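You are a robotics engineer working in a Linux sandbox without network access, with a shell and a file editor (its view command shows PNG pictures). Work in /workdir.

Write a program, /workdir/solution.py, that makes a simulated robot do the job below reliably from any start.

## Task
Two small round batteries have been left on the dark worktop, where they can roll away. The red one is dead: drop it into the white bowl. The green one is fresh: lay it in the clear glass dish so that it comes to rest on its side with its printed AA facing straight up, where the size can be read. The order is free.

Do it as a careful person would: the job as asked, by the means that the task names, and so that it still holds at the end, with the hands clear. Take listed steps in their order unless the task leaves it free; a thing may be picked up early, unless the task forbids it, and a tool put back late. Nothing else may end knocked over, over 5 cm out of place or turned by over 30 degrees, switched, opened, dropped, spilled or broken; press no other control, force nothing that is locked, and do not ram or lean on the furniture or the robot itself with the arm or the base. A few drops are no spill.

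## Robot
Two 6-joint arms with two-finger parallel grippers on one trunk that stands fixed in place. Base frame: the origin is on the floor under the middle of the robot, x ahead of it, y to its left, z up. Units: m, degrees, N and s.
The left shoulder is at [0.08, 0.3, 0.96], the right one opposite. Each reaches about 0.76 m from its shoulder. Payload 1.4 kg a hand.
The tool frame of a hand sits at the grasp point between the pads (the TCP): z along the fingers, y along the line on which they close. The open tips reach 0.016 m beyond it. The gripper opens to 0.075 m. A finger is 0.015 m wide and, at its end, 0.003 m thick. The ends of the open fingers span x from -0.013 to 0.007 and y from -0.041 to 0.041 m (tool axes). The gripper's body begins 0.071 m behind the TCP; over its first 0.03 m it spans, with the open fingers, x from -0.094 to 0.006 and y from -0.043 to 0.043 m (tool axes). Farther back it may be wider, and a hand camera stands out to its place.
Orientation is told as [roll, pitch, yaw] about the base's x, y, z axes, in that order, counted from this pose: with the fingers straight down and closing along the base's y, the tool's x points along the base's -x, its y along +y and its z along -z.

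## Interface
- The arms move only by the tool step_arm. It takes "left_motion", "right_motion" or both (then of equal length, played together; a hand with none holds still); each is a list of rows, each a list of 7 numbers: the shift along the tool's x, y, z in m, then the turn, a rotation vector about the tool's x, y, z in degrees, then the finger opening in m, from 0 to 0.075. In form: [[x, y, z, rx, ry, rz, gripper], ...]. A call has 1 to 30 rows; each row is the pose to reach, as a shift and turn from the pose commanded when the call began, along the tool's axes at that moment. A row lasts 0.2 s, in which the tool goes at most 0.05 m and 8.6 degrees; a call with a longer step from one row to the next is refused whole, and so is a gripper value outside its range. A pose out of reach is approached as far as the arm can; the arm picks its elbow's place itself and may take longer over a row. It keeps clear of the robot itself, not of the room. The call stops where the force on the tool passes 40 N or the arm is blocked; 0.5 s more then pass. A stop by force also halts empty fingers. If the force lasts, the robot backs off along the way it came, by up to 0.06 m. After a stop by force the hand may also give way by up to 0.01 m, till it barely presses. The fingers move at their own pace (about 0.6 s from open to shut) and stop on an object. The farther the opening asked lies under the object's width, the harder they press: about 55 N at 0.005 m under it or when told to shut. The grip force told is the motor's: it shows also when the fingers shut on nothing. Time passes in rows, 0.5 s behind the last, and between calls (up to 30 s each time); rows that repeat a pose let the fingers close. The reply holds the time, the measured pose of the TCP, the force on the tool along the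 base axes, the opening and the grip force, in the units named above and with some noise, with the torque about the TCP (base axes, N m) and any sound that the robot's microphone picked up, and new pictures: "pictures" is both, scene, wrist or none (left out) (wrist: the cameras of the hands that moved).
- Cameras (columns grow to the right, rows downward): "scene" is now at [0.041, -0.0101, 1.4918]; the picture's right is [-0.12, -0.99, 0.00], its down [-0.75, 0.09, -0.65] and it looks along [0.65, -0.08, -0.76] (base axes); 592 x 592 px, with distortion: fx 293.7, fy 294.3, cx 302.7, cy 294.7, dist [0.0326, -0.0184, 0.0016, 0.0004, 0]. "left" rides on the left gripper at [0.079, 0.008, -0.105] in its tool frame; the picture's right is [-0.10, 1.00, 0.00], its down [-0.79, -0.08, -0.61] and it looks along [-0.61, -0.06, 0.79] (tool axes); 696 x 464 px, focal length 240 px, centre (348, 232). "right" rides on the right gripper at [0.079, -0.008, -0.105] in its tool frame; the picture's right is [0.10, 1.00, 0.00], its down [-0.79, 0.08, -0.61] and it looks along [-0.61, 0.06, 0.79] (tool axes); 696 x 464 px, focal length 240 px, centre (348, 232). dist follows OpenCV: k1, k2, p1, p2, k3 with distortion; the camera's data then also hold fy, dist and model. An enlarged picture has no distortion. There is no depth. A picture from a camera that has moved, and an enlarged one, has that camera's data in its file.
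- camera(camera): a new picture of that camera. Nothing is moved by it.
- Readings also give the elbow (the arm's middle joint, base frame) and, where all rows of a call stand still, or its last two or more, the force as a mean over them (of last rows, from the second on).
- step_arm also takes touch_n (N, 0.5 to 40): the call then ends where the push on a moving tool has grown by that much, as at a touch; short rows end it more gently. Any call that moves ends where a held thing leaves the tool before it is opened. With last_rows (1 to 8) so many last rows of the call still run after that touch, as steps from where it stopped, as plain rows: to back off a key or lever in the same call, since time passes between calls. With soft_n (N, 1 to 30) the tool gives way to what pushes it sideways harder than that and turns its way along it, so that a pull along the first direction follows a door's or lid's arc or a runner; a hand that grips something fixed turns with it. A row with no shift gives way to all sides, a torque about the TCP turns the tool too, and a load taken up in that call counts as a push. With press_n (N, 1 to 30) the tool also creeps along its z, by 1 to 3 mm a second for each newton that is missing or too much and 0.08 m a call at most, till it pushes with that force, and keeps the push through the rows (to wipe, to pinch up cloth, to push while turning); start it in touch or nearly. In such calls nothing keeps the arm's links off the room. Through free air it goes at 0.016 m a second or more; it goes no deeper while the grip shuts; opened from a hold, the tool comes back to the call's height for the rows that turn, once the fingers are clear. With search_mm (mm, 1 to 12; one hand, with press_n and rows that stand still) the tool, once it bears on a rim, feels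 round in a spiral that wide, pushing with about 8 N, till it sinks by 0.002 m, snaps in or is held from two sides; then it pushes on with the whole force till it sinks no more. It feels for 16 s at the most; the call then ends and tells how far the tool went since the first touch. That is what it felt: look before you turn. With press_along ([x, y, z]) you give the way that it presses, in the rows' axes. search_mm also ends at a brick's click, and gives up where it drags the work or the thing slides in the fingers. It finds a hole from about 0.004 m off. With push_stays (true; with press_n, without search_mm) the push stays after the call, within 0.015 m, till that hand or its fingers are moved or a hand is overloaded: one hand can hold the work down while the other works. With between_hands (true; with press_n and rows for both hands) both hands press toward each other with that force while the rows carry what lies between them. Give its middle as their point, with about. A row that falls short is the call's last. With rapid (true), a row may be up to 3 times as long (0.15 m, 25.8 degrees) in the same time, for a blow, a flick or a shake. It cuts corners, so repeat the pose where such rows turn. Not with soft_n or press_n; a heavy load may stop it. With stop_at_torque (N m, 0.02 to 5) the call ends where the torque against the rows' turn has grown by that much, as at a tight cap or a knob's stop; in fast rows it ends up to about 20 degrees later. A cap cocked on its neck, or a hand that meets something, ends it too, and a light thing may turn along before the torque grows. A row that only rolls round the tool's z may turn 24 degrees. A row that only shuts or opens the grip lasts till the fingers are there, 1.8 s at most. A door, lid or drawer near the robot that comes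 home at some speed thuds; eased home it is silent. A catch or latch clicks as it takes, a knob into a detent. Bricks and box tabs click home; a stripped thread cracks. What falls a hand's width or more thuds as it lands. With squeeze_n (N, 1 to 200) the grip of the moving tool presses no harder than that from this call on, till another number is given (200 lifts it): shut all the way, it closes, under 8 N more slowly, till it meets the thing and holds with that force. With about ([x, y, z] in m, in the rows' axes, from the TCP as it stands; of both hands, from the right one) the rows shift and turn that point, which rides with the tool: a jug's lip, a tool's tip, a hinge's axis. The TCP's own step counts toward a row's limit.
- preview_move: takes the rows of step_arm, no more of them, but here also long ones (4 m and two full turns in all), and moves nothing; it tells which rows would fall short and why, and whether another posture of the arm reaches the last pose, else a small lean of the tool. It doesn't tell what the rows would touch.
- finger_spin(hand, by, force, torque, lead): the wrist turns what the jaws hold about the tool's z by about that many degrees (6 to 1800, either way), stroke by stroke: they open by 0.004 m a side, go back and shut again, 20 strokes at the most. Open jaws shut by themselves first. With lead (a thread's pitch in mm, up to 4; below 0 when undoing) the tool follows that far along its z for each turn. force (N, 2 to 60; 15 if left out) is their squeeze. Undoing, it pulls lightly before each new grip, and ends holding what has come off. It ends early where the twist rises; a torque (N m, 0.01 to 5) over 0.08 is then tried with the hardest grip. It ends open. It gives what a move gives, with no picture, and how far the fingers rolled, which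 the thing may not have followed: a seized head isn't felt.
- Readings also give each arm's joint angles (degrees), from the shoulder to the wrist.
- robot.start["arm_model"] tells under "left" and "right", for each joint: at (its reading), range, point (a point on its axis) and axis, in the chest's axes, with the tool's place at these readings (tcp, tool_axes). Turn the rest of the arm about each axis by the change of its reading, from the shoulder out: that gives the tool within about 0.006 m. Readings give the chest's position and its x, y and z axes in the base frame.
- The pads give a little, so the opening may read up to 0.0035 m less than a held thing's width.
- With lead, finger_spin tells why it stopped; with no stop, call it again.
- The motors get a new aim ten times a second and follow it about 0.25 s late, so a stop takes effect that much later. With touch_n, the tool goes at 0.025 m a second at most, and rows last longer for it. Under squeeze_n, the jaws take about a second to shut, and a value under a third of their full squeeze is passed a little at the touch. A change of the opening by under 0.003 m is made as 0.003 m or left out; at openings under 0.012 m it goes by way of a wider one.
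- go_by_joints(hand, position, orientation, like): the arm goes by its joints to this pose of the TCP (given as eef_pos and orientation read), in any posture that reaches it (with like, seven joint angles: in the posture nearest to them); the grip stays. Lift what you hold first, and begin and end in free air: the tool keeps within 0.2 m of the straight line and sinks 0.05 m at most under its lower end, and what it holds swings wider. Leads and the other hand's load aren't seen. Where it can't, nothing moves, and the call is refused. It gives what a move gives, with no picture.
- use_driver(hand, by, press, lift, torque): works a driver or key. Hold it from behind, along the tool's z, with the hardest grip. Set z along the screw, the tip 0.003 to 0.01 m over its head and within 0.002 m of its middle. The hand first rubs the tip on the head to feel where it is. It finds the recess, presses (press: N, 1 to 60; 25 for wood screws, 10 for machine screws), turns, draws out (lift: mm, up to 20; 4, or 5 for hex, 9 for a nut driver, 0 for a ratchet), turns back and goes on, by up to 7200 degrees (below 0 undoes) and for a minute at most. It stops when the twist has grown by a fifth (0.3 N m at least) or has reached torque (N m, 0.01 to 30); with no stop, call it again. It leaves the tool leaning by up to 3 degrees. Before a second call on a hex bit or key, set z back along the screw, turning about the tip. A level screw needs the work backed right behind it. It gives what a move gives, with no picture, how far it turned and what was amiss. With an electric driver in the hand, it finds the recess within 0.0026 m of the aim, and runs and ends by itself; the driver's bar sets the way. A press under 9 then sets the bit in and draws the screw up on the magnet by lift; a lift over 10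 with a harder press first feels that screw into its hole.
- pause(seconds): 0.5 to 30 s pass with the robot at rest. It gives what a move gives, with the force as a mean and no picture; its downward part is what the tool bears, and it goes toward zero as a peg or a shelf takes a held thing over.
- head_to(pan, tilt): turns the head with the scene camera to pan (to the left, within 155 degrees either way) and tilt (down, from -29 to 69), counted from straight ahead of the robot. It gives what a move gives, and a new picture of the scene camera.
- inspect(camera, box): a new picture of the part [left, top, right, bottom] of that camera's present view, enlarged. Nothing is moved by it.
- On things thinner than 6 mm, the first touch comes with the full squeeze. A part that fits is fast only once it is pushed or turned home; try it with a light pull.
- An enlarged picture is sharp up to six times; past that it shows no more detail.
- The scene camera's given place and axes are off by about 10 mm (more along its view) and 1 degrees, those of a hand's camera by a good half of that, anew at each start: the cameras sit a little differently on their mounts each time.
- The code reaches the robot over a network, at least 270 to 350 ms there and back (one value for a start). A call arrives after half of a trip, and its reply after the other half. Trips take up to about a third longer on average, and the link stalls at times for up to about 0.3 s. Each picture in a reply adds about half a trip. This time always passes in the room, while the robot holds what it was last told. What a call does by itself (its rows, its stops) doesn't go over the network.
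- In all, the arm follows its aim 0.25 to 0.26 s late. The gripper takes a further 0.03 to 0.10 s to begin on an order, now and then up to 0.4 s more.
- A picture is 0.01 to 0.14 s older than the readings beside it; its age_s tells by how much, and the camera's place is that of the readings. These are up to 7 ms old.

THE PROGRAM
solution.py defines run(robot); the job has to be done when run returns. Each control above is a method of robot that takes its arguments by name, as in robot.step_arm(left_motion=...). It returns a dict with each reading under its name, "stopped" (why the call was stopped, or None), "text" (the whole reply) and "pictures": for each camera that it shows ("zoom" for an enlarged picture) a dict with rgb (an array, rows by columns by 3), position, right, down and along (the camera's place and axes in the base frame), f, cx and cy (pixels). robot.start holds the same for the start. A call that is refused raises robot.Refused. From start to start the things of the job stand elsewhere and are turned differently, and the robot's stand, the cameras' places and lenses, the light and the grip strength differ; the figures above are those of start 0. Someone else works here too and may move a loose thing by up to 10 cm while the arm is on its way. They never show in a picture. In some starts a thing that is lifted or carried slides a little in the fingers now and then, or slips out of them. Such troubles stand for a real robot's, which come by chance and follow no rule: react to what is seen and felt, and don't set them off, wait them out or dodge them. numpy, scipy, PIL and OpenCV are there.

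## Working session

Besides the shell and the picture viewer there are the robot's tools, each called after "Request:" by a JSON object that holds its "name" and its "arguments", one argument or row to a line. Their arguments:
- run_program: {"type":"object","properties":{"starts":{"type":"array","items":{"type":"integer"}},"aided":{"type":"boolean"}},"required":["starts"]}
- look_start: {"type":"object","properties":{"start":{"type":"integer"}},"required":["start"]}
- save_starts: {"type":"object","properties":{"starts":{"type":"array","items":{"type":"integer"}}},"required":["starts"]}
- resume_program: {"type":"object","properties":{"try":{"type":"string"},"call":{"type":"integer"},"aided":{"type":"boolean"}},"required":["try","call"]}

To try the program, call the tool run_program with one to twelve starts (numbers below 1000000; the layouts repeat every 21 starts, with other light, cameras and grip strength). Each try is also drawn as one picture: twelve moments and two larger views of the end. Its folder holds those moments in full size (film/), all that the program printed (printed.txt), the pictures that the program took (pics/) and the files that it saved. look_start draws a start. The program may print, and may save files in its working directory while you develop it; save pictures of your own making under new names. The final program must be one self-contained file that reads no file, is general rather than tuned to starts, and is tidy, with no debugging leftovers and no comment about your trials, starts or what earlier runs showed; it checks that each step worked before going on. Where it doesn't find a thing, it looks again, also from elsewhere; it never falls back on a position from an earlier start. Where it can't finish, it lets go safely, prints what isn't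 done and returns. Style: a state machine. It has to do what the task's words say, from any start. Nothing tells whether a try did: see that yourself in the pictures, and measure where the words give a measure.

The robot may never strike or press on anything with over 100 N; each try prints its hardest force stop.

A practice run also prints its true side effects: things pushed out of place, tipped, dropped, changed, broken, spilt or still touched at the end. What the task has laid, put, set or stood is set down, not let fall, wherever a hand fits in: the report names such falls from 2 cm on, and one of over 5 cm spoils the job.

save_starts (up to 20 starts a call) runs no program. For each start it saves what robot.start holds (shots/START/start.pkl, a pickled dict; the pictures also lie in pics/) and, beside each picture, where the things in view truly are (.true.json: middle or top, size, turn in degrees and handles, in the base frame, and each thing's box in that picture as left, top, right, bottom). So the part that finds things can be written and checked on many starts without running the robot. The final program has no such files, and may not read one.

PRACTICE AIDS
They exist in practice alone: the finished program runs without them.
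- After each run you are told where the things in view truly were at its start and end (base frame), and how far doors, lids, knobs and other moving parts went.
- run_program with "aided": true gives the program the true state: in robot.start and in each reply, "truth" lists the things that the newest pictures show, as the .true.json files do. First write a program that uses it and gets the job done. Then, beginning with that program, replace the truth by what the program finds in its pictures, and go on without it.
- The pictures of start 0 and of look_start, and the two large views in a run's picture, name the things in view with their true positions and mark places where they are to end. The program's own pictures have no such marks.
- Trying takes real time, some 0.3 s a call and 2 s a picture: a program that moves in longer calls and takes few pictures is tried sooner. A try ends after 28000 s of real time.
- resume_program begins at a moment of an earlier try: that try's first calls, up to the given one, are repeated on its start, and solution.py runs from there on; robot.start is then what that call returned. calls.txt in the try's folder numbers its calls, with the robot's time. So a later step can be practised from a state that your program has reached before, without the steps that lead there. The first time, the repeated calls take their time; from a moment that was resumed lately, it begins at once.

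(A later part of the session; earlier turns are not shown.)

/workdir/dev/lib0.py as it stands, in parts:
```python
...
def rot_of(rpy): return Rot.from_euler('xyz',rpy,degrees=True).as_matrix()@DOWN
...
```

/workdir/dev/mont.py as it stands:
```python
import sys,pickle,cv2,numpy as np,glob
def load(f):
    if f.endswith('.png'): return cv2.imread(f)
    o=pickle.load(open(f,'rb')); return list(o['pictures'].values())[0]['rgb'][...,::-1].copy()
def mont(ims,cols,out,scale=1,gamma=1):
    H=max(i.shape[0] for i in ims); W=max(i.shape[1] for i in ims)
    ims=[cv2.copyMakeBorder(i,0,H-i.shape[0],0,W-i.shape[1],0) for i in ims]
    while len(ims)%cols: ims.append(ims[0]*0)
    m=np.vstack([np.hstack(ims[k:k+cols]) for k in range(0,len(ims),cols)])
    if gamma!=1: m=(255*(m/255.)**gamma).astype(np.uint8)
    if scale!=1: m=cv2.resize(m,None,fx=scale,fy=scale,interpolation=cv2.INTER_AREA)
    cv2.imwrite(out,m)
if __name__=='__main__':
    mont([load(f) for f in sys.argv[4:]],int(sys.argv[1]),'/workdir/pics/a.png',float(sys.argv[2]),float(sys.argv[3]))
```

View /workdir/pics/a.png

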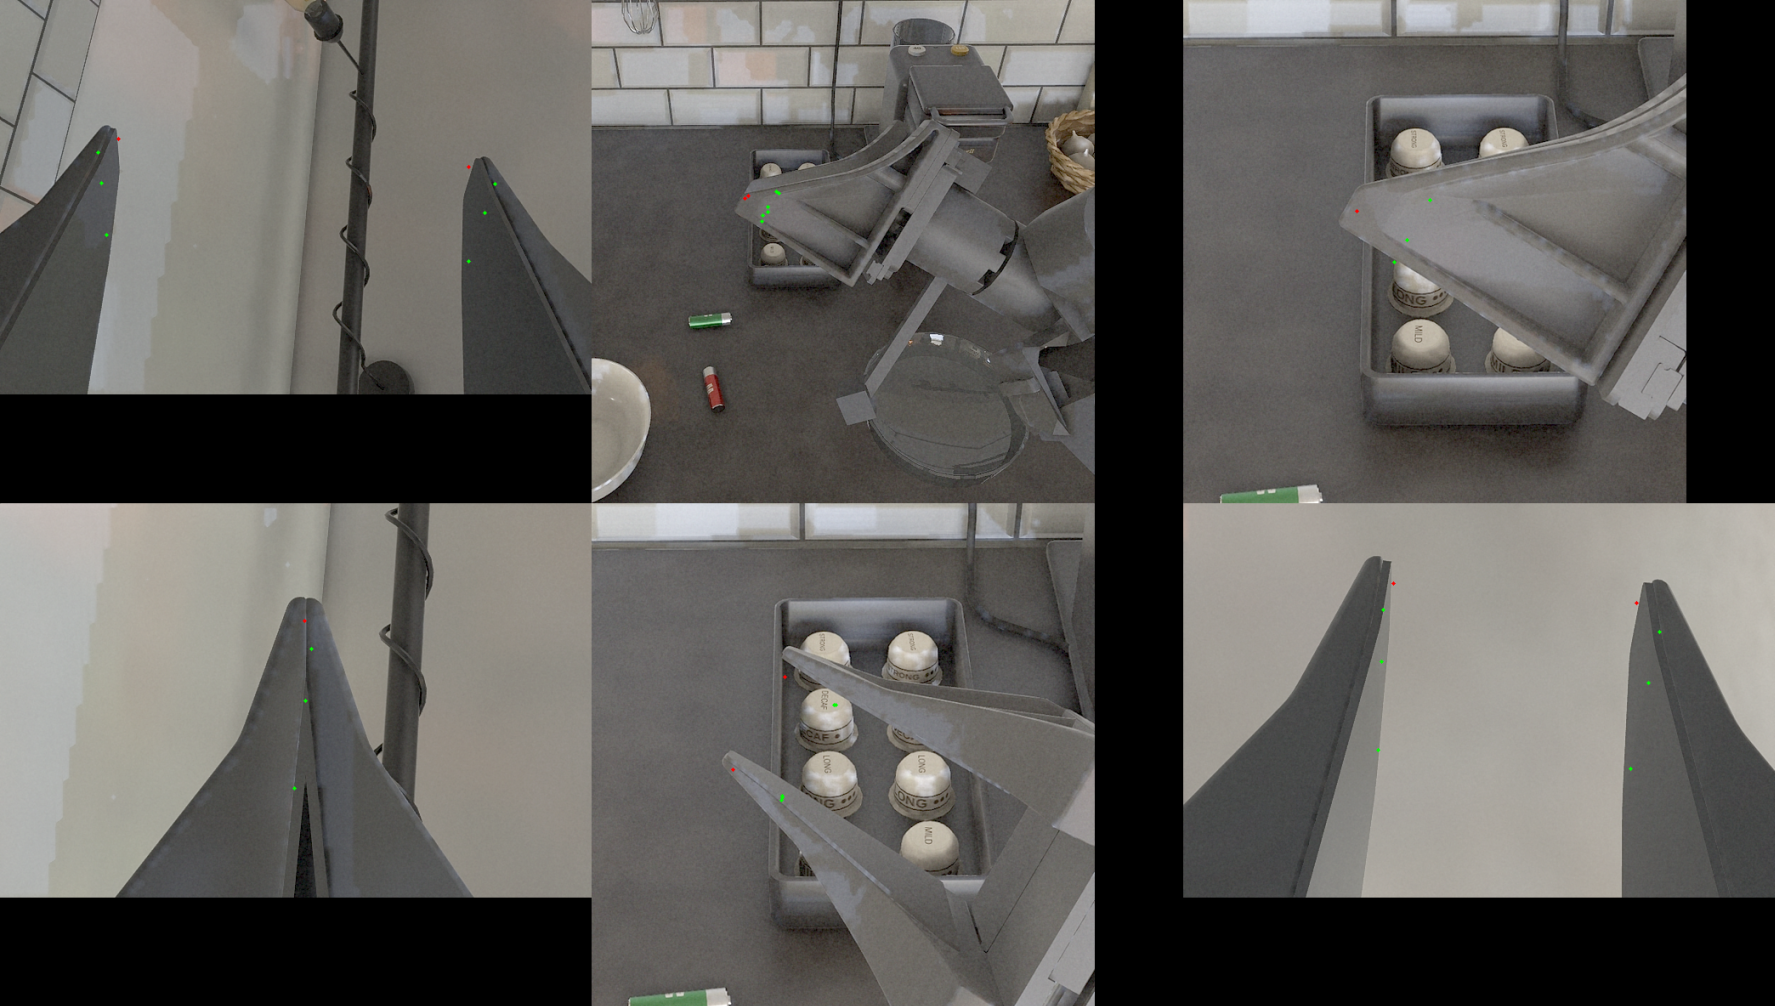

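```bash
cd /workdir; cat > dev/p1_base.py <<'EOF'
import cv2
import numpy as np
from scipy import ndimage
from scipy.optimize import least_squares
from scipy.spatial.transform import Rotation

UP = np.array([0.0, 0.0, 1.0])
FINGERS_DOWN = np.diag([-1.0, 1.0, -1.0])
SIDE = {"left": 1, "right": -1}

WORKTOP = 0.905                     # nominal height; the hands refine it by sight and touch
RADIUS, HALF_LENGTH = 0.0071, 0.0252
SLEEVE = (-0.0125, 0.0243)          # coloured part, along the axis from the plus to the minus end


def unit(v):
    return v / np.linalg.norm(v, axis=-1, keepdims=True)


def wrap(angle):
    return (angle + 180.0) % 360.0 - 180.0


def heading(degrees):
    a = np.radians(degrees)
    return np.stack([np.cos(a), np.sin(a), 0 * a], -1)


def turn(axis, degrees):
    return Rotation.from_rotvec(unit(np.asarray(axis, float)) * degrees, degrees=True).as_matrix()


def turn_between(a, b):
    """The smallest rotation that takes direction a to direction b."""
    return Rotation.align_vectors([b], [a])[0].as_matrix()


def hand_axes(yaw, tilt):
    """Tool axes with a level closing line; a positive tilt lowers the hand camera."""
    yaw, tilt = np.broadcast_arrays(yaw, tilt)
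    angles = np.stack([yaw, -tilt], -1).reshape(-1, 2)
    axes = Rotation.from_euler("ZY", angles, degrees=True).as_matrix() @ FINGERS_DOWN
    return axes.reshape(yaw.shape + (3, 3))


class View:
    """A picture together with its camera."""

    def __init__(self, picture):
        self.rgb = np.asarray(picture["rgb"], np.float32)
        self.position = np.array(picture["position"], float)
        axes = np.array([picture[k] for k in ("right", "down", "along")], float)
        self.axes = Rotation.from_matrix(axes).as_matrix()
        self.f = np.array([picture["f"], picture.get("fy", picture["f"])], float)
        self.centre = np.array([picture["cx"], picture["cy"]], float) - 0.5
        self.dist = np.array(picture.get("dist", np.zeros(5)), float)
        self.size = np.array(self.rgb.shape[1::-1])

    def _distort(self, p):
        k1, k2, p1, p2, k3 = self.dist
        x, y = p[..., 0], p[..., 1]
        r2 = np.minimum(x * x + y * y, 3.0)
        gain = 1 + r2 * (k1 + r2 * (k2 + r2 * k3))
        return np.stack([x * gain + 2 * p1 * x * y + p2 * (r2 + 2 * x * x),
                         y * gain + 2 * p2 * x * y + p1 * (r2 + 2 * y * y)], -1)

    def project(self, points):
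        local = (points - self.position) @ self.axes.T
        flat = local[..., :2] / np.maximum(local[..., 2:], 1e-3)
        return (self._distort(flat) if self.dist.any() else flat) * self.f + self.centre

    def ray(self, pixel):
        seen = (np.asarray(pixel, float) - self.centre) / self.f
        flat = seen.copy()
        for _ in range(8):
            flat += seen - self._distort(flat)
        return unit(np.concatenate([flat, np.ones_like(flat[..., :1])], -1) @ self.axes)

    def on_level(self, pixel, height):
        ray = self.ray(pixel)
        return self.position + ray * (height - self.position[2]) / np.minimum(ray[..., 2:], -1e-3)

    def shows(self, pixel, margin=0):
        return ((pixel >= margin) & (pixel <= self.size - 1 - margin)).all(-1)


def sample(image, pixel):
    return ndimage.map_coordinates(image, [pixel[..., 1], pixel[..., 0]], order=1, mode="nearest")
EOF
cat > dev/p2_battery.py <<'EOF'


# ---------------------------------------------------------------- seeing a battery

class Battery:
    """A battery's middle, its axis from plus to minus, and where its AA faces (None if unseen)."""

    def __init__(self, centre, axis, face=None):
        self.centre, self.axis, self.face = centre, axis, face

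    def yaw(self):
        return np.degrees(np.arctan2(self.axis[1], self.axis[0]))

    def roll(self, up=UP):
        """The angle about the axis by which the AA is turned away from up."""
        return np.degrees(np.arctan2(np.cross(up, self.face) @ self.axis, up @ self.face))

    def surface(self, eye, along, around):
        """Barrel points; `around` counts in degrees from the side that faces the eye."""
        front = eye - self.centre
        front = unit(front - self.axis * (front @ self.axis))
        along, around = np.broadcast_arrays(along, np.radians(around))
        normal = np.cos(around)[..., None] * front + np.sin(around)[..., None] * np.cross(self.axis, front)
        return self.centre + along[..., None] * self.axis + RADIUS * normal

    def outline(self, eye, count=14):
        """The border of the coloured sleeve as seen from the eye: two flanks and two arcs."""
        graze = np.degrees(np.arccos(min(0.9, RADIUS / np.linalg.norm(np.cross(eye - self.centre, self.axis)))))
        share = (np.arange(count) + 0.5) / count
        along, around = SLEEVE[0] + share * (SLEEVE[1] - SLEEVE[0]), (2 * share - 1) * graze
        same = np.ones(count)
        return self.surface(eye, np.array([along, same * SLEEVE[1], along[::-1], same * SLEEVE[0]]),
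                            np.array([-graze * same, around, graze * same, -around]))


def colourfulness(view, colour):
    red, green, blue = np.moveaxis(view.rgb, -1, 0)
    return green - np.maximum(red, blue) if colour == "green" else red - np.maximum(green, blue)


def colour_blobs(view, colour, join):
    """Masks of the strongly coloured patches, the largest first."""
    strength = cv2.GaussianBlur(colourfulness(view, colour), (0, 0), 0.6)
    share = strength / (cv2.GaussianBlur(view.rgb.max(-1), (0, 0), 0.6) + 10)
    mask = ((strength > 8) & (share > (0.13 if colour == "green" else 0.36))).astype(np.uint8)
    kernel = cv2.getStructuringElement(cv2.MORPH_ELLIPSE, (2 * join + 1,) * 2)
    count, labels, stats, _ = cv2.connectedComponentsWithStats(cv2.morphologyEx(mask, cv2.MORPH_CLOSE, kernel))
    order = 1 + np.argsort(-stats[1:count, cv2.CC_STAT_AREA])
    return [labels == k for k in order[:40] if stats[k, cv2.CC_STAT_AREA] >= 5]


def moments(polygon):
    m = cv2.moments(np.asarray(polygon, np.float32).reshape(-1, 2))
    area = max(m["m00"], 1e-6)
    spread = np.array([m["mu20"], m["mu11"], m["mu11"], m["mu02"]]) / area ** 2
    return area, np.array([m["m10"], m["m01"]]) / area, spread


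def guess_battery(view, blob, axes):
    """The pose, among the given axes, whose sleeve has the blob's size and shape."""
    area, middle, spread = moments(cv2.convexHull(np.argwhere(blob)[:, ::-1].astype(np.int32)))
    ray = view.ray(middle)
    sleeve_middle = view.position + 0.2 * ray
    shapes = []
    for axis in axes:
        trial = Battery(sleeve_middle - axis * np.mean(SLEEVE), axis)
        shapes.append(moments(cv2.convexHull(
            view.project(trial.outline(view.position, 6)).reshape(-1, 2).astype(np.float32))))
    best = int(np.argmin([np.linalg.norm(shape[2] - spread) for shape in shapes]))
    distance = 0.2 * np.sqrt(shapes[best][0] / area)
    sleeve_middle = view.position + distance * unit(2 * ray - view.ray(shapes[best][1]))
    both = [Battery(sleeve_middle - sign * axes[best] * np.mean(SLEEVE), sign * axes[best]) for sign in (1, -1)]
    return max(both, key=lambda battery: cap_brightness(view, battery))


def cap_brightness(view, battery):
    along, around = np.meshgrid(np.linspace(-0.021, -0.015, 5), np.linspace(-55, 55, 7))
    return np.median(sample(view.rgb.min(-1), view.project(battery.surface(view.position, along, around))))


def edge_offsets(image, points, normals, reach):
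    """How far along each normal the image falls most steeply, and by how much."""
    steps = np.arange(-reach - 1, reach + 1.1, 0.5)
    profile = sample(image, points[..., None, :] + steps[:, None] * normals[..., None, :])
    fall = profile[..., :-2] - profile[..., 2:]
    peak = fall[..., 1:-1].argmax(-1)[..., None] + 1
    before, at, after = (np.take_along_axis(fall, peak + k, -1)[..., 0] for k in (-1, 0, 1))
    fine = np.clip((after - before) / np.maximum(2 * (2 * at - before - after), 1e-6), -0.5, 0.5)
    return steps[1:-1][peak[..., 0]] + 0.5 * fine, at


def fit_battery(view, colour, battery, up=UP, level=None):
    """Snaps the sleeve's outline to the picture. Returns the pose and the share of outline that agrees.

    The axis is drawn towards lying across `up`, and the middle towards the height `level` if given.
    """
    strength = colourfulness(view, colour)
    radius = RADIUS * view.f[0] / np.linalg.norm(battery.centre - view.position)
    image = cv2.GaussianBlur(np.sqrt(np.maximum(strength, 0) + 6), (0, 0), 0.5 + radius / 60)
    noise = 0.25 + radius / 120
    for reach in (0.5, 0.3, 0.15, 0.1):
        points = view.project(battery.outline(view.position))
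        tangents = unit(np.gradient(points, axis=1))
        normals = tangents[..., ::-1] * [1, -1]
        normals *= np.sign((normals[0, 0] @ (points[0, 0] - points[2, -1])))
        offsets, falls = edge_offsets(image, points, normals, max(2.0, round(reach * radius)))
        edges = points + offsets[..., None] * normals
        weights = np.clip(falls / max(np.median(falls), 0.05), 0, 1) * view.shows(points, 2)
        start, sideways = battery, unit(np.cross(up, battery.axis))

        def pose(x):
            return Battery(start.centre + 0.001 * x[:3], unit(start.axis + 0.02 * (x[3] * sideways + x[4] * up)))

        def misses(x):
            return ((view.project(pose(x).outline(view.position)) - edges) * normals).sum(-1)

        def residuals(x):
            miss = misses(x) / noise
            robust = np.sign(miss) * np.sqrt(np.log1p(miss ** 2)) * weights
            lying = pose(x).axis @ up / (0.05 if level is None else 0.005)
            height = 0.0 if level is None else (pose(x).centre[2] - level) / 0.004
            return np.r_[robust.ravel(), lying, height]

        x = least_squares(residuals, np.zeros(5), method="lm", max_nfev=120).x
        battery = pose(x)
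    return battery, float(np.mean((np.abs(misses(x)) < 3 * noise) & (weights > 0.3) & (falls > 0.15)))
EOF
cat > dev/util.py <<'EOF'
import pickle,glob,sys,os,json
sys.path.insert(0,'/workdir/dev')
from mont import mont
np.set_printoptions(precision=4,suppress=True,linewidth=200)
def draw(view,pts,col=(0,255,255),im=None,g=0.7):
    if im is None: im=(255*(view.rgb[...,::-1]/255.)**g).astype(np.uint8).copy()
    for u in view.project(pts).reshape(-1,2):
        if view.shows(u): cv2.circle(im,(int(round(u[0]*8)),int(round(u[1]*8))),8,col,-1,cv2.LINE_AA,3)
    return im
EOF
cat > /tmp/a.py <<'EOF'
for f in ('p1_base','p2_battery','util'): exec(open(f'/workdir/dev/{f}.py').read())
import time
ims=[]
AX=heading(np.arange(0,180,5.))
for f in sorted(glob.glob('/workdir/runs/005_start22/*z.pkl')):
    o=pickle.load(open(f,'rb')); v=View(o['pictures']['zoom'])
    if v.size[0]!=696: continue
    t0=time.time()
    bl=colour_blobs(v,'green',10)[0]
    g=guess_battery(v,bl,AX); b,q=fit_battery(v,'green',g)
    t=[t for t in o['truth'] if t['name']=='aa battery'][0]
    print(os.path.basename(f),g.centre,g.yaw(),'|',b.centre,round(b.yaw(),1),round(np.degrees(b.axis[2]),1),q,t['centre'],t['yaw'],np.linalg.norm(b.centre-v.position).round(4),round(time.time()-t0,2))
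    im=draw(v,b.outline(v.position)); im=draw(v,b.surface(v.position,np.array([[-HALF_LENGTH],[HALF_LENGTH]]),np.arange(-90,91,20.)),(0,0,255),im); ims.append(im[100:350,100:600])
mont(ims,3,'/workdir/pics/a.png')
for f in sorted(glob.glob('/workdir/runs/004_start2[1-5]/*battery.pkl')):
    o=pickle.load(open(f,'rb')); v=View(o['pictures']['zoom']); t=o['thing']
    for col in('green','red'):
        for bl in colour_blobs(v,col,4)[:1]:
            if np.linalg.norm(np.argwhere(bl).mean(0)-296)>80 or bl.sum()<500: continue
            g=guess_battery(v,bl,AX); b,q=fit_battery(v,col,g)
            print(f[-25:],col,(b.centre-t['centre'])*1000,round(wrap(b.yaw()-t['yaw']),1),round(np.degrees(b.axis[2]),1),round(q,2))
EOF
python3 /tmp/a.py
```

```text
001_hoverz.pkl [ 0.4862 -0.1119  0.9215] -95.0 | [ 0.4874 -0.1121  0.9203] -96.2 1.2 0.9464285714285714 [0.506, -0.115, 0.912] -100.0 0.1494 0.82
005_lowz.pkl [ 0.4881 -0.1105  0.9209] -95.0 | [ 0.4896 -0.1107  0.9197] -96.3 1.1 0.9464285714285714 [0.506, -0.115, 0.912] -100.0 0.1256 0.22
007_downz.pkl [ 0.4893 -0.1103  0.919 ] -95.0 | [ 0.4905 -0.1104  0.9182] -96.7 1.3 0.9642857142857143 [0.506, -0.115, 0.912] -100.0 0.1183 0.25
009_shutz.pkl [ 0.4944 -0.1077  0.9183] -95.0 | [ 0.4956 -0.1078  0.9178] -97.0 1.2 0.9642857142857143 [0.512, -0.114, 0.912] -100.0 0.1228 0.15
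013_heldz.pkl [ 0.4916 -0.1146  0.9184] -60.00000000000001 | [ 0.4925 -0.1143  0.9184] -66.3 1.5 0.8214285714285714 [0.509, -0.111, 0.92] -71.0 0.1228 0.24
015_freez.pkl [ 0.4807 -0.1197  0.9119] -65.0 | [ 0.4816 -0.1193  0.9116] -67.6 0.9 0.8928571428571429 [0.498, -0.115, 0.912] -71.0 0.1131 0.2
4_start21/001_battery.pkl green [-21.7171   2.4312  24.0251] -0.0 0.4 0.8
4_start21/002_battery.pkl red [-16.6194   1.2311  23.7511] 0.6 -0.4 0.96
4_start22/001_battery.pkl green [-23.8103   2.2167  29.6826] -1.5 -0.1 0.89
4_start22/002_battery.pkl red [-32.0657  -1.0391  37.6861] -0.7 1.6 0.89
4_start23/001_battery.pkl green [ -9.1929 -16.6737  22.1549] -0.6 0.3 0.91
4_start23/002_battery.pkl red [ -9.141  -20.1886  17.419 ] -0.3 0.1 0.93
4_start24/001_battery.pkl green [-3.1737  3.6255  1.218 ] 1.5 1.6 0.89
4_start24/002_battery.pkl red [-1.7402  4.1598 -4.3345] -1.2 2.3 0.96
4_start25/001_battery.pkl green [-22.1597  -8.0196  20.198 ] -0.8 -0.4 0.86
4_start25/002_battery.pkl red [-25.4452 -10.7897  29.7001] -0.8 0.1 0.95
```

View /workdir/pics/a.png

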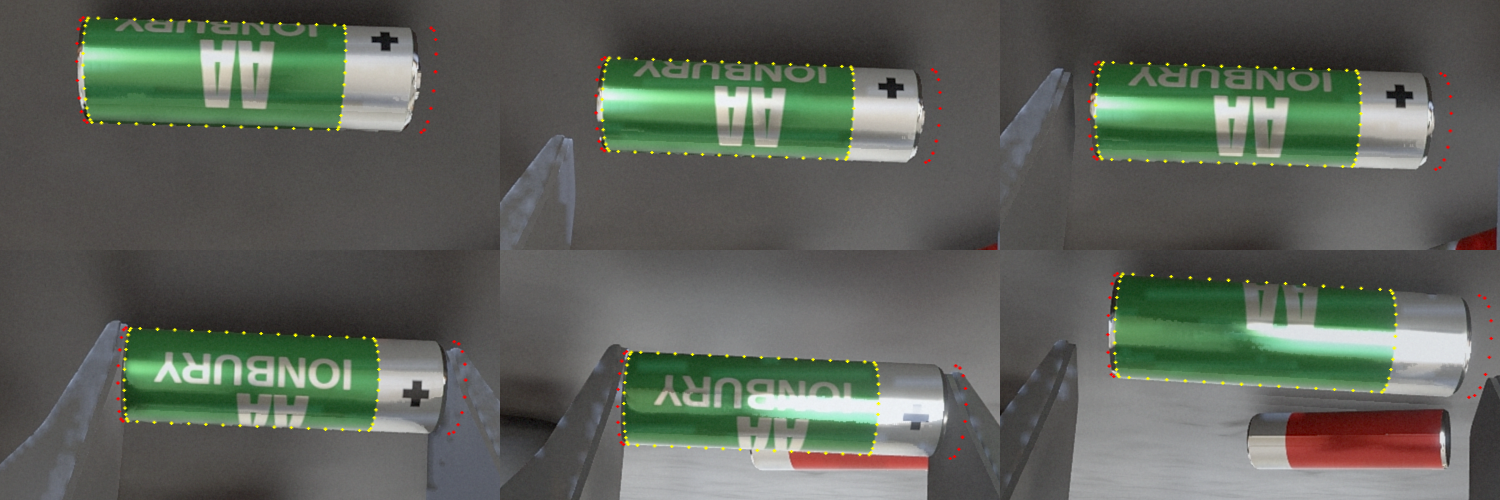

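```bash
cd /workdir; sed -i 's/^SLEEVE = (-0.0125, 0.0243) /SLEEVE = (-0.0142, 0.0243) /' dev/p1_base.py; cat > /tmp/a.py <<'EOF'
for f in ('p1_base','p2_battery','util'): exec(open(f'/workdir/dev/{f}.py').read())
exec(open('/workdir/dev/lib0.py').read())
AX=heading(np.arange(0,180,5.))
E=[]
for f in sorted(glob.glob('/workdir/runs/004_start*/*battery.pkl')):
    o=pickle.load(open(f,'rb')); v=View(o['pictures']['zoom']); t=o['thing']
    for col in('green','red'):
        for bl in colour_blobs(v,col,4)[:1]:
            if np.linalg.norm(np.argwhere(bl).mean(0)-296)>80 or bl.sum()<500: continue
            g=guess_battery(v,bl,AX); b,q=fit_battery(v,col,g)
            E.append((np.linalg.norm(b.centre-v.position)/np.linalg.norm(t['centre']-v.position),abs(b.axis@unit(b.centre-v.position))))
print(np.array(E).T, np.mean(E,0))
# finger silhouettes, back-projected on the plane x=0.007 of the tool
ims=[]
for f in ('001_openz','007_shutz','011_partz'):
    o=pickle.load(open(f'/workdir/runs/007_start26/{f}.pkl','rb')); v=View(o['pictures']['zoom'])
    p=np.array(o['right_eef_pos']); R=rot_of(o['right_orientation']); w=o['right_grip_width']
    print(R.T@(v.position-p),w)
    y,z=np.meshgrid(np.arange(-0.055,0.055,0.0001),np.arange(0.025,-0.02,-0.0001))
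    P=p+np.stack([0*y+0.007,y,z],-1)@R.T
    im=np.stack([sample(v.rgb[...,k],v.project(P)) for k in (2,1,0)],-1); im=(255*(im/255)**0.6).astype(np.uint8).copy()
    for k in range(-50,51,10): cv2.line(im,(550+k*10,0),(550+k*10,12),(0,0,255))
    for k in (20,16,10,0,-10): cv2.line(im,(0,250-k*10),(1100,250-k*10),(0,255,0))
    for s in(1,-1): cv2.line(im,(int(550+s*w*5000),0),(int(550+s*w*5000),450),(255,0,0))
    ims.append(im)
mont(ims,1,'/workdir/pics/a.png')
EOF
python3 /tmp/a.py
```

```text
[[1.0031 0.9609 0.9911 0.9377 0.9644 0.971  1.0038 1.0104 0.9581 0.9442 0.9972 0.9607 0.9775 0.9942 1.0215 0.9938 0.9604 0.9586 0.9815 0.965  0.9897 0.94  ]
 [0.0518 0.5004 0.0383 0.5877 0.5914 0.5606 0.4179 0.4673 0.6601 0.6276 0.0215 0.6044 0.3391 0.4114 0.0558 0.4786 0.6294 0.4641 0.516  0.4223 0.0784 0.5297]] [0.9766 0.4115]
[ 0.0786 -0.0078 -0.1053] 0.0749
[ 0.0789 -0.0082 -0.105 ] 0.0
[ 0.0794 -0.008  -0.1054] 0.0299
```

View /workdir/pics/a.png

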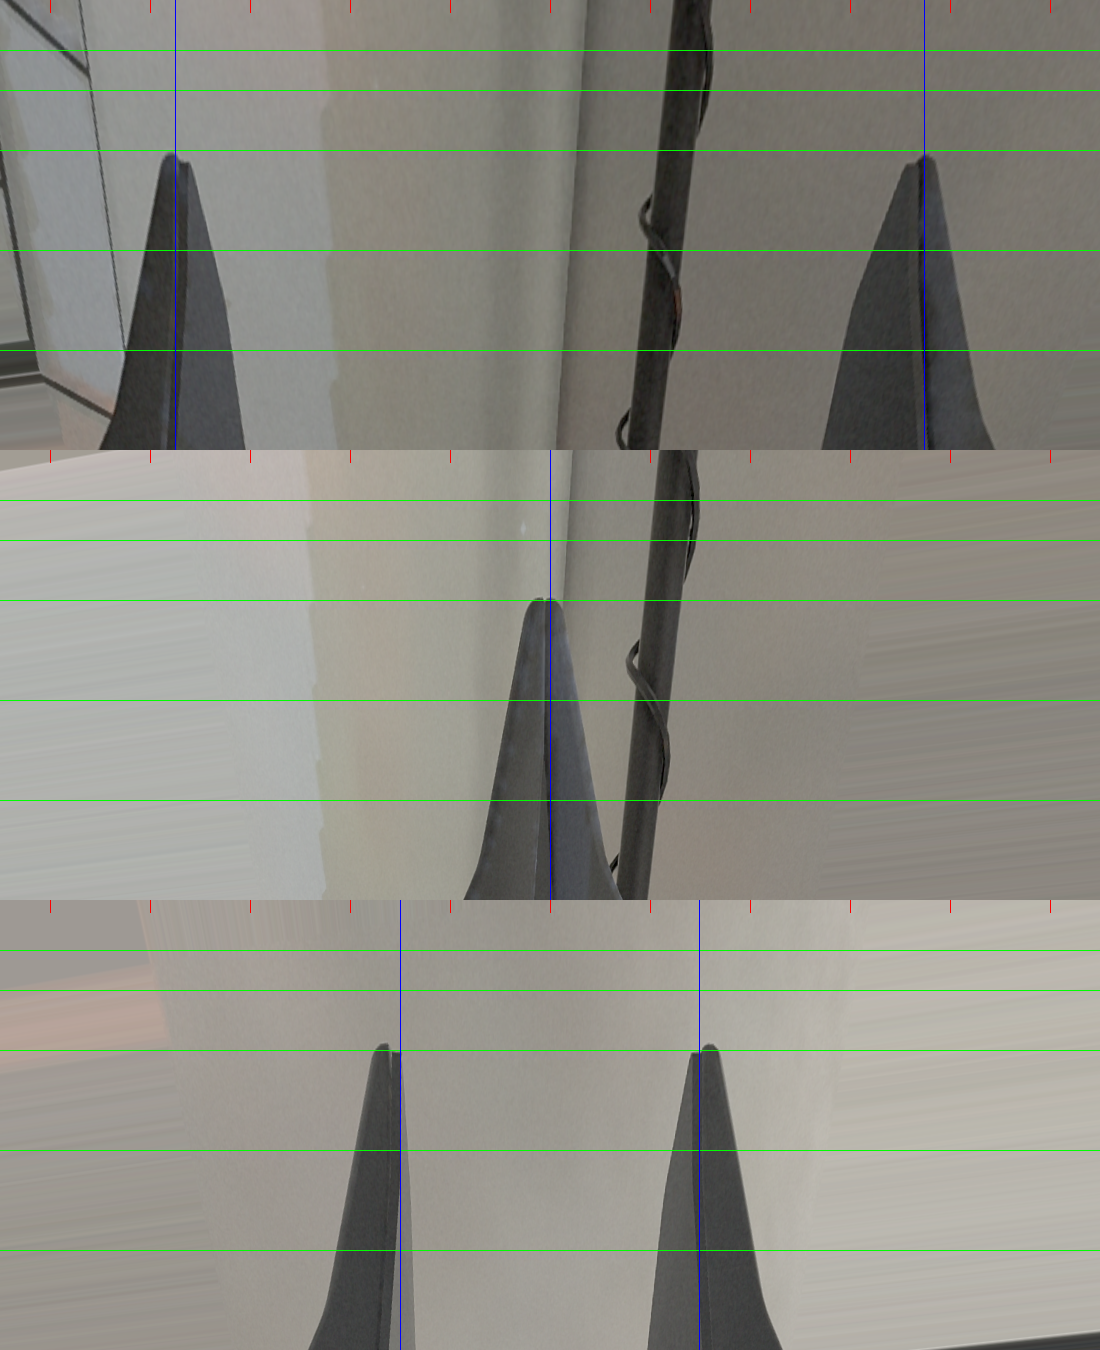

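```bash
cd /workdir; cat > /tmp/a.py <<'EOF'
for f in ('p1_base','p2_battery','util'): exec(open(f'/workdir/dev/{f}.py').read())
exec(open('/workdir/dev/lib0.py').read())
D=[]
for f in ('001_openz','011_partz'):
    o=pickle.load(open(f'/workdir/runs/007_start26/{f}.pkl','rb')); v=View(o['pictures']['zoom'])
    p=np.array(o['right_eef_pos']); R=rot_of(o['right_orientation']); w=o['right_grip_width']
    v.position=np.array([0.079,-0.008,-0.105]); v.axes=v.axes@R
    g=cv2.GaussianBlur(v.rgb.mean(-1),(0,0),0.8)
    for s in (1,-1):
        u=v.project(np.array([0.007,s*w/2,0.0])).astype(int)
        m=(g<(55 if f[1]=='0' and s==-1 else 38 if f[1]=='0' else 85)).astype(np.uint8)
        m=cv2.morphologyEx(m,cv2.MORPH_OPEN,np.ones((5,5)))
        n,l=cv2.connectedComponents(m); m=(l==l[u[1],u[0]]).astype(np.uint8)
        c=max(cv2.findContours(m,0,1)[0],key=len)[:,0].astype(float)
        D.append((s,w,v.ray(c)))
def shape(d):
    C=np.array([0.079,-0.008,-0.105])+d; out=[]
    for s,w,r in D:
        P=C+r*((0.007-C[0])/r[:,:1]); y=s*P[:,1]-w/2
        top=P[:,2].max()
        out.append([top]+[y[np.abs(P[:,2]-(top-k))<0.0002].max() for k in (0.001,0.002,0.005,0.01,0.015,0.02,0.025)])
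    return np.array(out)
def res(d):
    S=shape(d*0.001); return 1000*np.r_[S[:,0]-0.016,(S[:,3:6]-S[:,3:6].mean(0)).ravel()]
x=least_squares(res,[5,0,-5],diff_step=0.05,x_scale=1).x; print(x); print(shape(x*0.001)*1000)
C=np.array([0.079,-0.008,-0.105])+x*0.001
for s,w,r in D:
    Pp=C+r*((0.007-C[0])/r[:,:1]); inner=s*Pp[:,1]-w/2<0
    P=C+r*((s*w/2-C[1])/r[:,1:2]); P=P[inner]; 
    print(s,w,[(z,np.round(1000*P[np.abs(P[:,2]*1000-z)<0.4,0].min(initial=0.05),1).item()) for z in (15,14,12,10,5,0,-5,-10)],P[:,2].max(initial=0))
EOF
python3 /tmp/a.py
```

```text
[2.9779 0.1489 0.9956]
[[15.7827  3.1179  3.3735  3.7973  4.6074  5.6219  6.5278  7.4704]
 [16.0708  2.8176  3.0959  3.5885  4.6659  5.6088  6.7168  7.5453]
 [16.0141  3.0185  3.2118  3.7163  4.6208  5.5307  6.3675  7.2755]
 [16.1325  2.9558  3.2555  3.7512  4.6596  5.6204  6.5218  7.4784]]
1 0.0749 [(15, -3.3), (14, -4.1), (12, -5.6), (10, -8.0), (5, -12.8), (0, -16.8), (-5, -19.9), (-10, -24.0)] 0.015045554114073212
-1 0.0749 [(15, -4.6), (14, -4.8), (12, -7.1), (10, -9.1), (5, -13.2), (0, -17.0), (-5, -19.9), (-10, -22.4)] 0.015779656929322275
1 0.0299 [(15, -3.2), (14, -4.4), (12, -6.0), (10, -7.7), (5, -12.8), (0, -16.6), (-5, -19.0), (-10, -20.5)] 0.015157325515786857
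-1 0.0299 [(15, -4.5), (14, -5.2), (12, -6.6), (10, -7.9), (5, -12.8), (0, -14.7), (-5, -14.6), (-10, -14.8)] 0.015507601807046162
```

```bash
cd /workdir; cat > /tmp/a.py <<'EOF'
for f in ('p1_base','p2_battery','util'): exec(open(f'/workdir/dev/{f}.py').read())
ims=[]
for f in sorted(glob.glob('/workdir/runs/004_start*/*dish.pkl'))[:10]+sorted(glob.glob('/workdir/runs/004_start*/*bowl.pkl'))[2:4]:
    o=pickle.load(open(f,'rb')); v=View(o['pictures']['zoom'])
    im=v.rgb[...,::-1]; k=90/np.median(im[200:400,200:400]) if 'dish' in f else 1.3
    ims.append(np.clip(im*k,0,255).astype(np.uint8)[76:516,76:516])
mont(ims,4,'/workdir/pics/a.png')
EOF
python3 /tmp/a.py
```

```text
(no output)
```

View /workdir/pics/a.png

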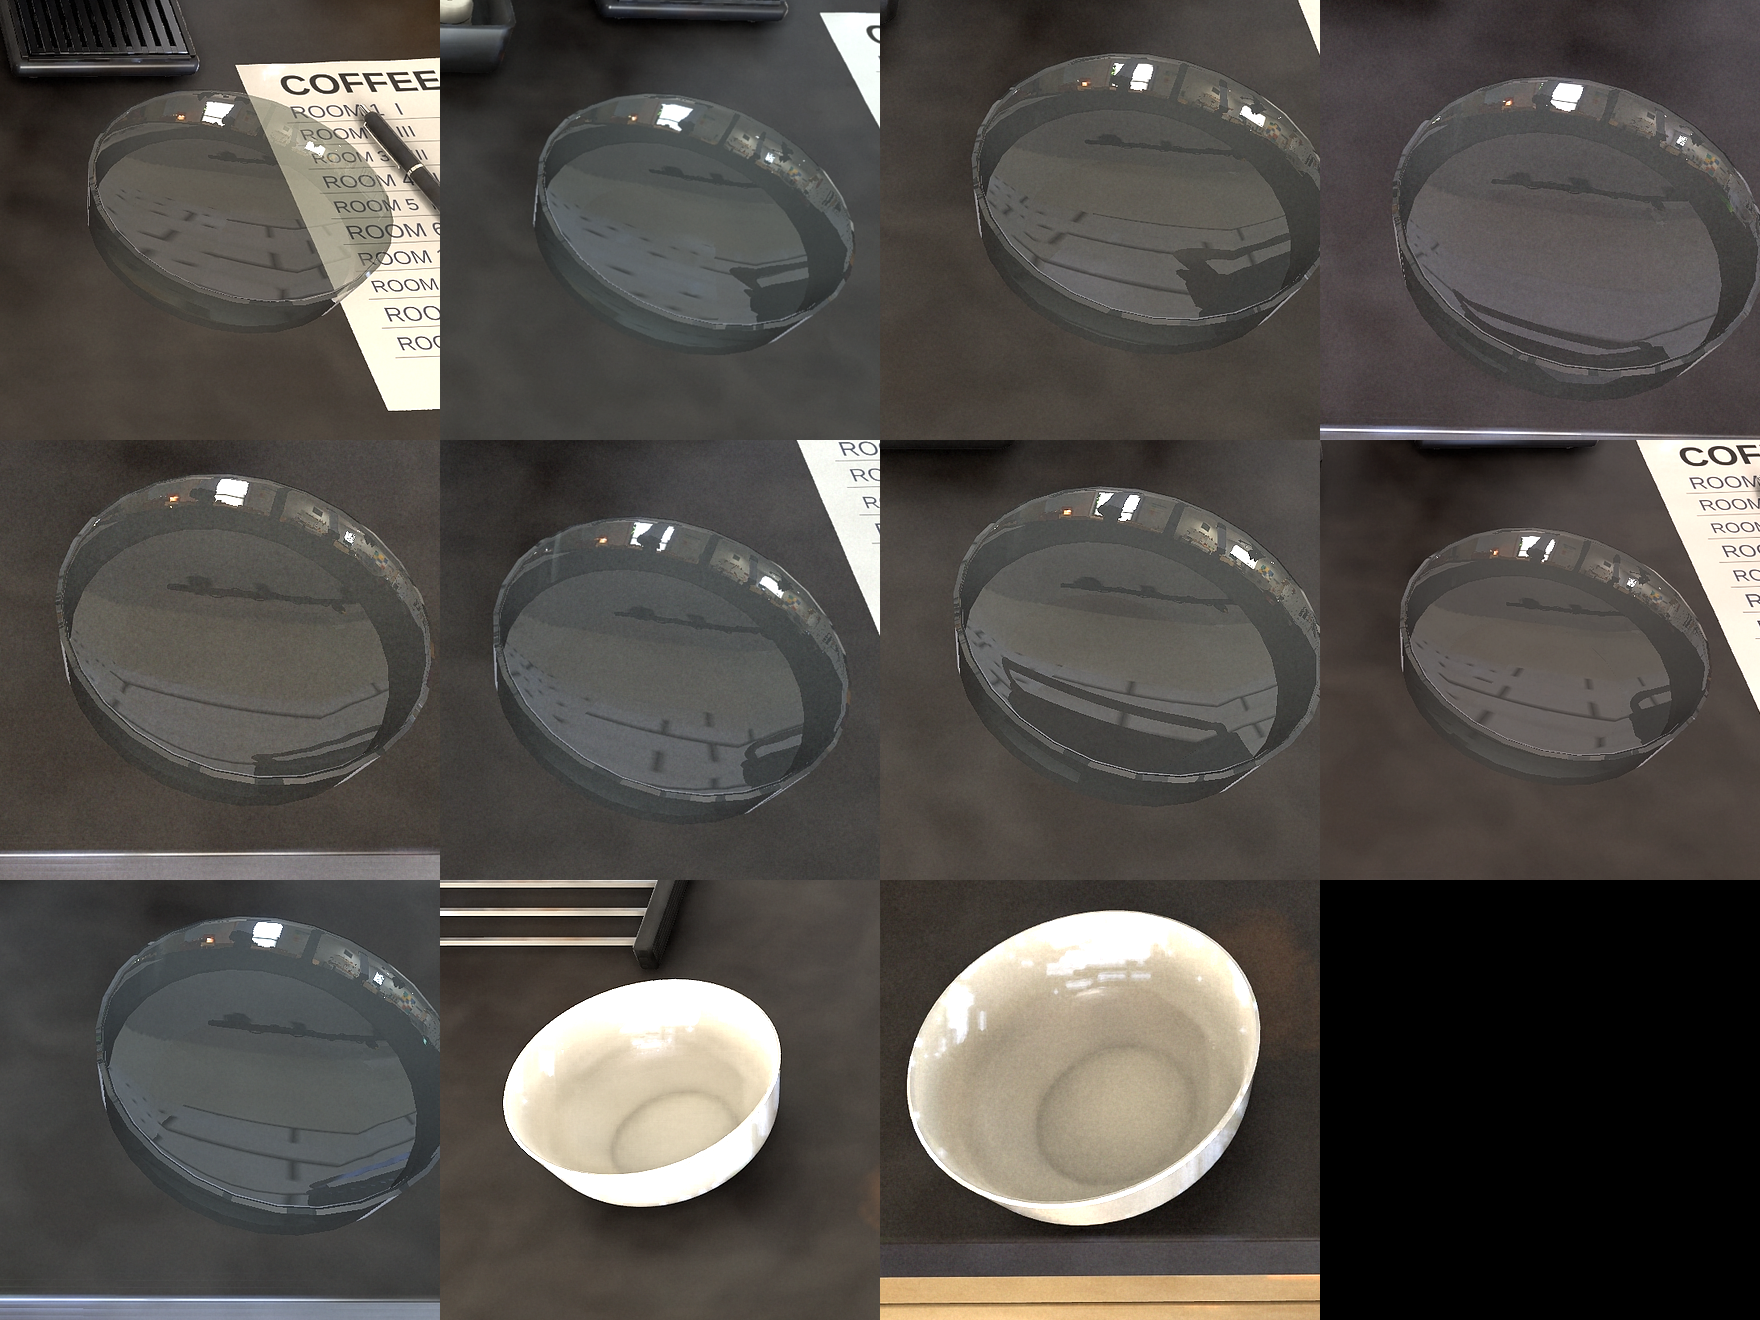

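```bash
cd /workdir; cat > dev/p4_vessel.py <<'EOF'


# ---------------------------------------------------------------- seeing the bowl, the dish and free worktop

CELL = 0.002
AREA = np.stack(np.meshgrid(np.arange(0.18, 0.86, CELL), np.arange(-0.6, 0.6, CELL), indexing="ij"), -1)


class Vessel:
    """A round vessel: its wall as (radius, height) from floor to rim, and the circles that show."""

    def __init__(self, name, wall, circles, white):
        self.name, self.wall, self.circles, self.white = name, np.array(wall), circles, white
        self.floor = self.wall[0, 1]
        self.centre = None

    def wall_distance(self, points, worktop):
        """Distance from the points to the wall."""
        flat = np.stack([np.linalg.norm(points[..., :2] - self.centre, axis=-1), points[..., 2] - worktop], -1)
        return np.min([segment_distance(flat, a, b) for a, b in zip(self.wall, self.wall[1:])], 0) - 0.003

    def holds(self, point):
        return np.linalg.norm(point[:2] - self.centre) < self.wall[-1, 0] - RADIUS


def segment_distance(points, a, b):
    share = np.clip((points - a) @ (b - a) / ((b - a) @ (b - a)), 0, 1)
    return np.linalg.norm(points - a - share[..., None] * (b - a), axis=-1)


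def top_view(view, height, grid=AREA):
    """The picture laid on a level plane, and which cells it covers."""
    pixel = view.project(np.dstack([grid, np.full(grid.shape[:2], height)])).astype(np.float32)
    scale = np.linalg.norm(np.diff(pixel, axis=1), axis=-1)
    image = cv2.GaussianBlur(view.rgb, (0, 0), max(0.3, 0.35 * float(np.median(scale))))
    return cv2.remap(image, pixel, None, cv2.INTER_LINEAR, borderMode=cv2.BORDER_REPLICATE), view.shows(pixel)


def slopes(image, blur):
    grey = cv2.GaussianBlur(np.log(image.mean(-1) + 5), (0, 0), blur)
    return np.gradient(grey)


def circle_evidence(view, radius, height, grid):
    """For each cell, how well faint or strong edges line up with a circle around it (0 to 1)."""
    image, seen = top_view(view, height, grid)
    gx, gy = slopes(image, 0.7)
    power = gx * gx + gy * gy
    scale = seen / (power + 0.012 ** 2)
    reach = int(radius / CELL) + 5
    x, y = np.mgrid[-reach:reach + 1, -reach:reach + 1] * CELL
    ring = np.exp(-0.5 * ((np.hypot(x, y) - radius) / 0.0015) ** 2)
    twice = 2 * np.arctan2(y, x)
    parts = ((gx * gx - gy * gy, np.cos(twice)), (2 * gx * gy, np.sin(twice)))
    return sum(cv2.filter2D((part * scale).astype(np.float32), -1, (ring * wave / ring.sum()).astype(np.float32),
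                            borderType=cv2.BORDER_CONSTANT) for part, wave in parts)


def find_vessel(view, vessel, worktop, grid=AREA):
    """The likeliest place of the vessel in this picture, and its score."""
    score = sum(weight * circle_evidence(view, radius, worktop + height, grid)
                for radius, height, weight in vessel.circles)
    image, _ = top_view(view, worktop + vessel.wall[-1, 1], grid)
    table = np.percentile(view.rgb.mean(-1), 25)
    pale = cv2.blur((image.min(-1) > 1.6 * table).astype(np.float32), (45, 45))
    tinted = cv2.blur((np.ptp(image, axis=-1) > 0.4 * image.max(-1) + 4).astype(np.float32), (45, 45))
    score = score * (1 - tinted) * (np.clip(2 * pale, 0, 1) if vessel.white else np.clip(3 - 3 * pale, 0, 1))
    best = np.unravel_index(score.argmax(), score.shape)
    return grid[best], float(score[best])
EOF
cat > /tmp/a.py <<'EOF'
for f in ('p1_base','p2_battery','p4_vessel','util'): exec(open(f'/workdir/dev/{f}.py').read())
for name,hs,rs in (('dish',(0.046,0.005,0.0),np.arange(0.056,0.086,0.002)),('bowl',(0.063,),np.arange(0.06,0.078,0.001))):
  for h in hs:
    S=[]
    for f in sorted(glob.glob(f'/workdir/runs/004_start*/*{name}.pkl')):
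        o=pickle.load(open(f,'rb')); v=View(o['pictures']['zoom']); c=o['thing']['centre']
        g=np.stack(np.meshgrid(np.arange(-0.13,0.13,CELL)+c[0],np.arange(-0.13,0.13,CELL)+c[1],indexing='ij'),-1)
        S.append([circle_evidence(v,r,0.905+h,g).max() for r in rs])
    print(name,h,*[f'{r*1000:.0f}:{s:.2f}' for r,s in zip(rs,np.mean(S,0))])
EOF
python3 /tmp/a.py
```

```text
dish 0.046 56:0.44 58:0.46 60:0.47 62:0.51 64:0.57 66:0.64 68:0.67 70:0.63 72:0.57 74:0.55 76:0.53 78:0.58 80:0.69 82:0.74 84:0.70
dish 0.005 56:0.39 58:0.41 60:0.43 62:0.45 64:0.47 66:0.49 68:0.53 70:0.60 72:0.66 74:0.66 76:0.62 78:0.56 80:0.54 82:0.52 84:0.56
dish 0.0 56:0.38 58:0.40 60:0.43 62:0.44 64:0.47 66:0.48 68:0.52 70:0.57 72:0.64 74:0.67 76:0.64 78:0.57 80:0.55 82:0.52 84:0.53
bowl 0.063 60:0.77 61:0.78 62:0.77 63:0.75 64:0.72 65:0.70 66:0.70 67:0.72 68:0.77 69:0.84 70:0.89 71:0.91 72:0.91 73:0.88 74:0.85 75:0.81 76:0.76 77:0.70
```

```bash
cd /workdir; cat >> dev/p4_vessel.py <<'EOF'


def new_vessels():
    return {"red": Vessel("white bowl", [(0.032, 0.007), (0.055, 0.025), (0.07, 0.063)], [(0.071, 0.063, 1.0)], True),
            "green": Vessel("glass dish", [(0.071, 0.005), (0.08, 0.046)], [(0.082, 0.046, 0.6), (0.073, 0.005, 0.4)],
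                            False)}
EOF
cat > /tmp/a.py <<'EOF'
for f in ('p1_base','p2_battery','p4_vessel','util'): exec(open(f'/workdir/dev/{f}.py').read())
src=open('/workdir/dev/p4_vessel.py').read().replace("return grid[best], float(score[best])","return grid[best], float(score[best]), score[np.linalg.norm(grid-grid[best],axis=-1)>0.06].max()")
exec(src)
import time
L=[(f'shots/{i}',pickle.load(open(f'shots/{i}/start.pkl','rb')),json.load(open(f'shots/{i}/pics/000_scene.true.json'))['things']) for i in range(21)]
for f in sorted(glob.glob('runs/004_start*/000_scene.pkl')):
    o=pickle.load(open(f,'rb')); L.append((f[5:16],o,o['truth']))
for n,o,T in L:
    v=View(o['pictures']['scene']); s=n; t0=time.time()
    for k,V in new_vessels().items():
        c,sc,s2=find_vessel(v,V,0.905)
        t=[t['top'] for t in T if t['name']==('bowl' if V.white else 'glass dish') and 'top' in t][0]
        s+=f' | {np.round((c-t[:2])*1000)} {sc:.2f} {s2:.2f}'
    print(s)
print(time.time()-t0)
EOF
python3 /tmp/a.py
```

```text
shots/0 | [-13. -13.] 0.84 0.43 | [-7. -2.] 0.42 0.26
shots/1 | [ 2. -4.] 0.91 0.38 | [  1. -10.] 0.36 0.29
shots/2 | [23. 17.] 0.81 0.49 | [21. -8.] 0.51 0.29
shots/3 | [-6.  6.] 0.66 0.45 | [0. 9.] 0.51 0.28
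shots/4 | [8. 6.] 0.94 0.42 | [2. 8.] 0.56 0.27
shots/5 | [3. 6.] 0.88 0.42 | [-1.  5.] 0.59 0.32
shots/6 | [ 4. -4.] 0.92 0.35 | [ 3. -4.] 0.52 0.26
shots/7 | [-41. 131.] 0.45 0.39 | [-15.  19.] 0.58 0.27
shots/8 | [-7.  9.] 0.92 0.39 | [-15.   6.] 0.58 0.30
shots/9 | [-9. -7.] 0.90 0.40 | [-9. -4.] 0.35 0.25
shots/10 | [  4. -23.] 0.71 0.42 | [ -6. -14.] 0.60 0.39
shots/11 | [ 2. 12.] 0.89 0.38 | [-7.  9.] 0.55 0.26
shots/12 | [22. 13.] 0.74 0.40 | [18. -4.] 0.45 0.27
shots/13 | [3. 7.] 0.59 0.39 | [3. 5.] 0.64 0.32
shots/14 | [ 6. 35.] 0.73 0.35 | [18. 20.] 0.46 0.29
shots/15 | [-19. -20.] 0.59 0.41 | [-19.   0.] 0.42 0.30
shots/16 | [-29. -13.] 0.62 0.43 | [-15.   0.] 0.46 0.29
shots/17 | [-11.  -8.] 0.87 0.36 | [-15. -12.] 0.54 0.26
shots/18 | [ 3. 21.] 0.73 0.35 | [13.  5.] 0.51 0.27
shots/19 | [ 0. -6.] 0.48 0.42 | [-3. -2.] 0.58 0.32
shots/20 | [9. 6.] 0.87 0.43 | [-5.  2.] 0.56 0.27
004_start21 | [-1.  3.] 0.92 0.37 | [ 3. -2.] 0.54 0.28
004_start22 | [12.  2.] 0.88 0.39 | [-5. -6.] 0.58 0.27
004_start23 | [  5. -17.] 0.93 0.44 | [  7. -20.] 0.55 0.30
004_start24 | [-4.  0.] 0.90 0.37 | [-4.  9.] 0.50 0.30
004_start25 | [-2. -8.] 0.93 0.35 | [-10.  -8.] 0.57 0.26
004_start26 | [9. 0.] 0.88 0.40 | [11. -5.] 0.52 0.27
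004_start27 | [-2.  2.] 0.90 0.41 | [-7.  4.] 0.54 0.28
004_start28 | [ 7. -1.] 0.94 0.37 | [3. 3.] 0.58 0.27
004_start29 | [ 7. -5.] 0.87 0.39 | [  9. -10.] 0.59 0.26
004_start30 | [-1.  3.] 0.93 0.40 | [1. 0.] 0.59 0.28
004_start31 | [18. -9.] 0.85 0.44 | [ 22. -28.] 0.54 0.29
0.5513815879821777
```

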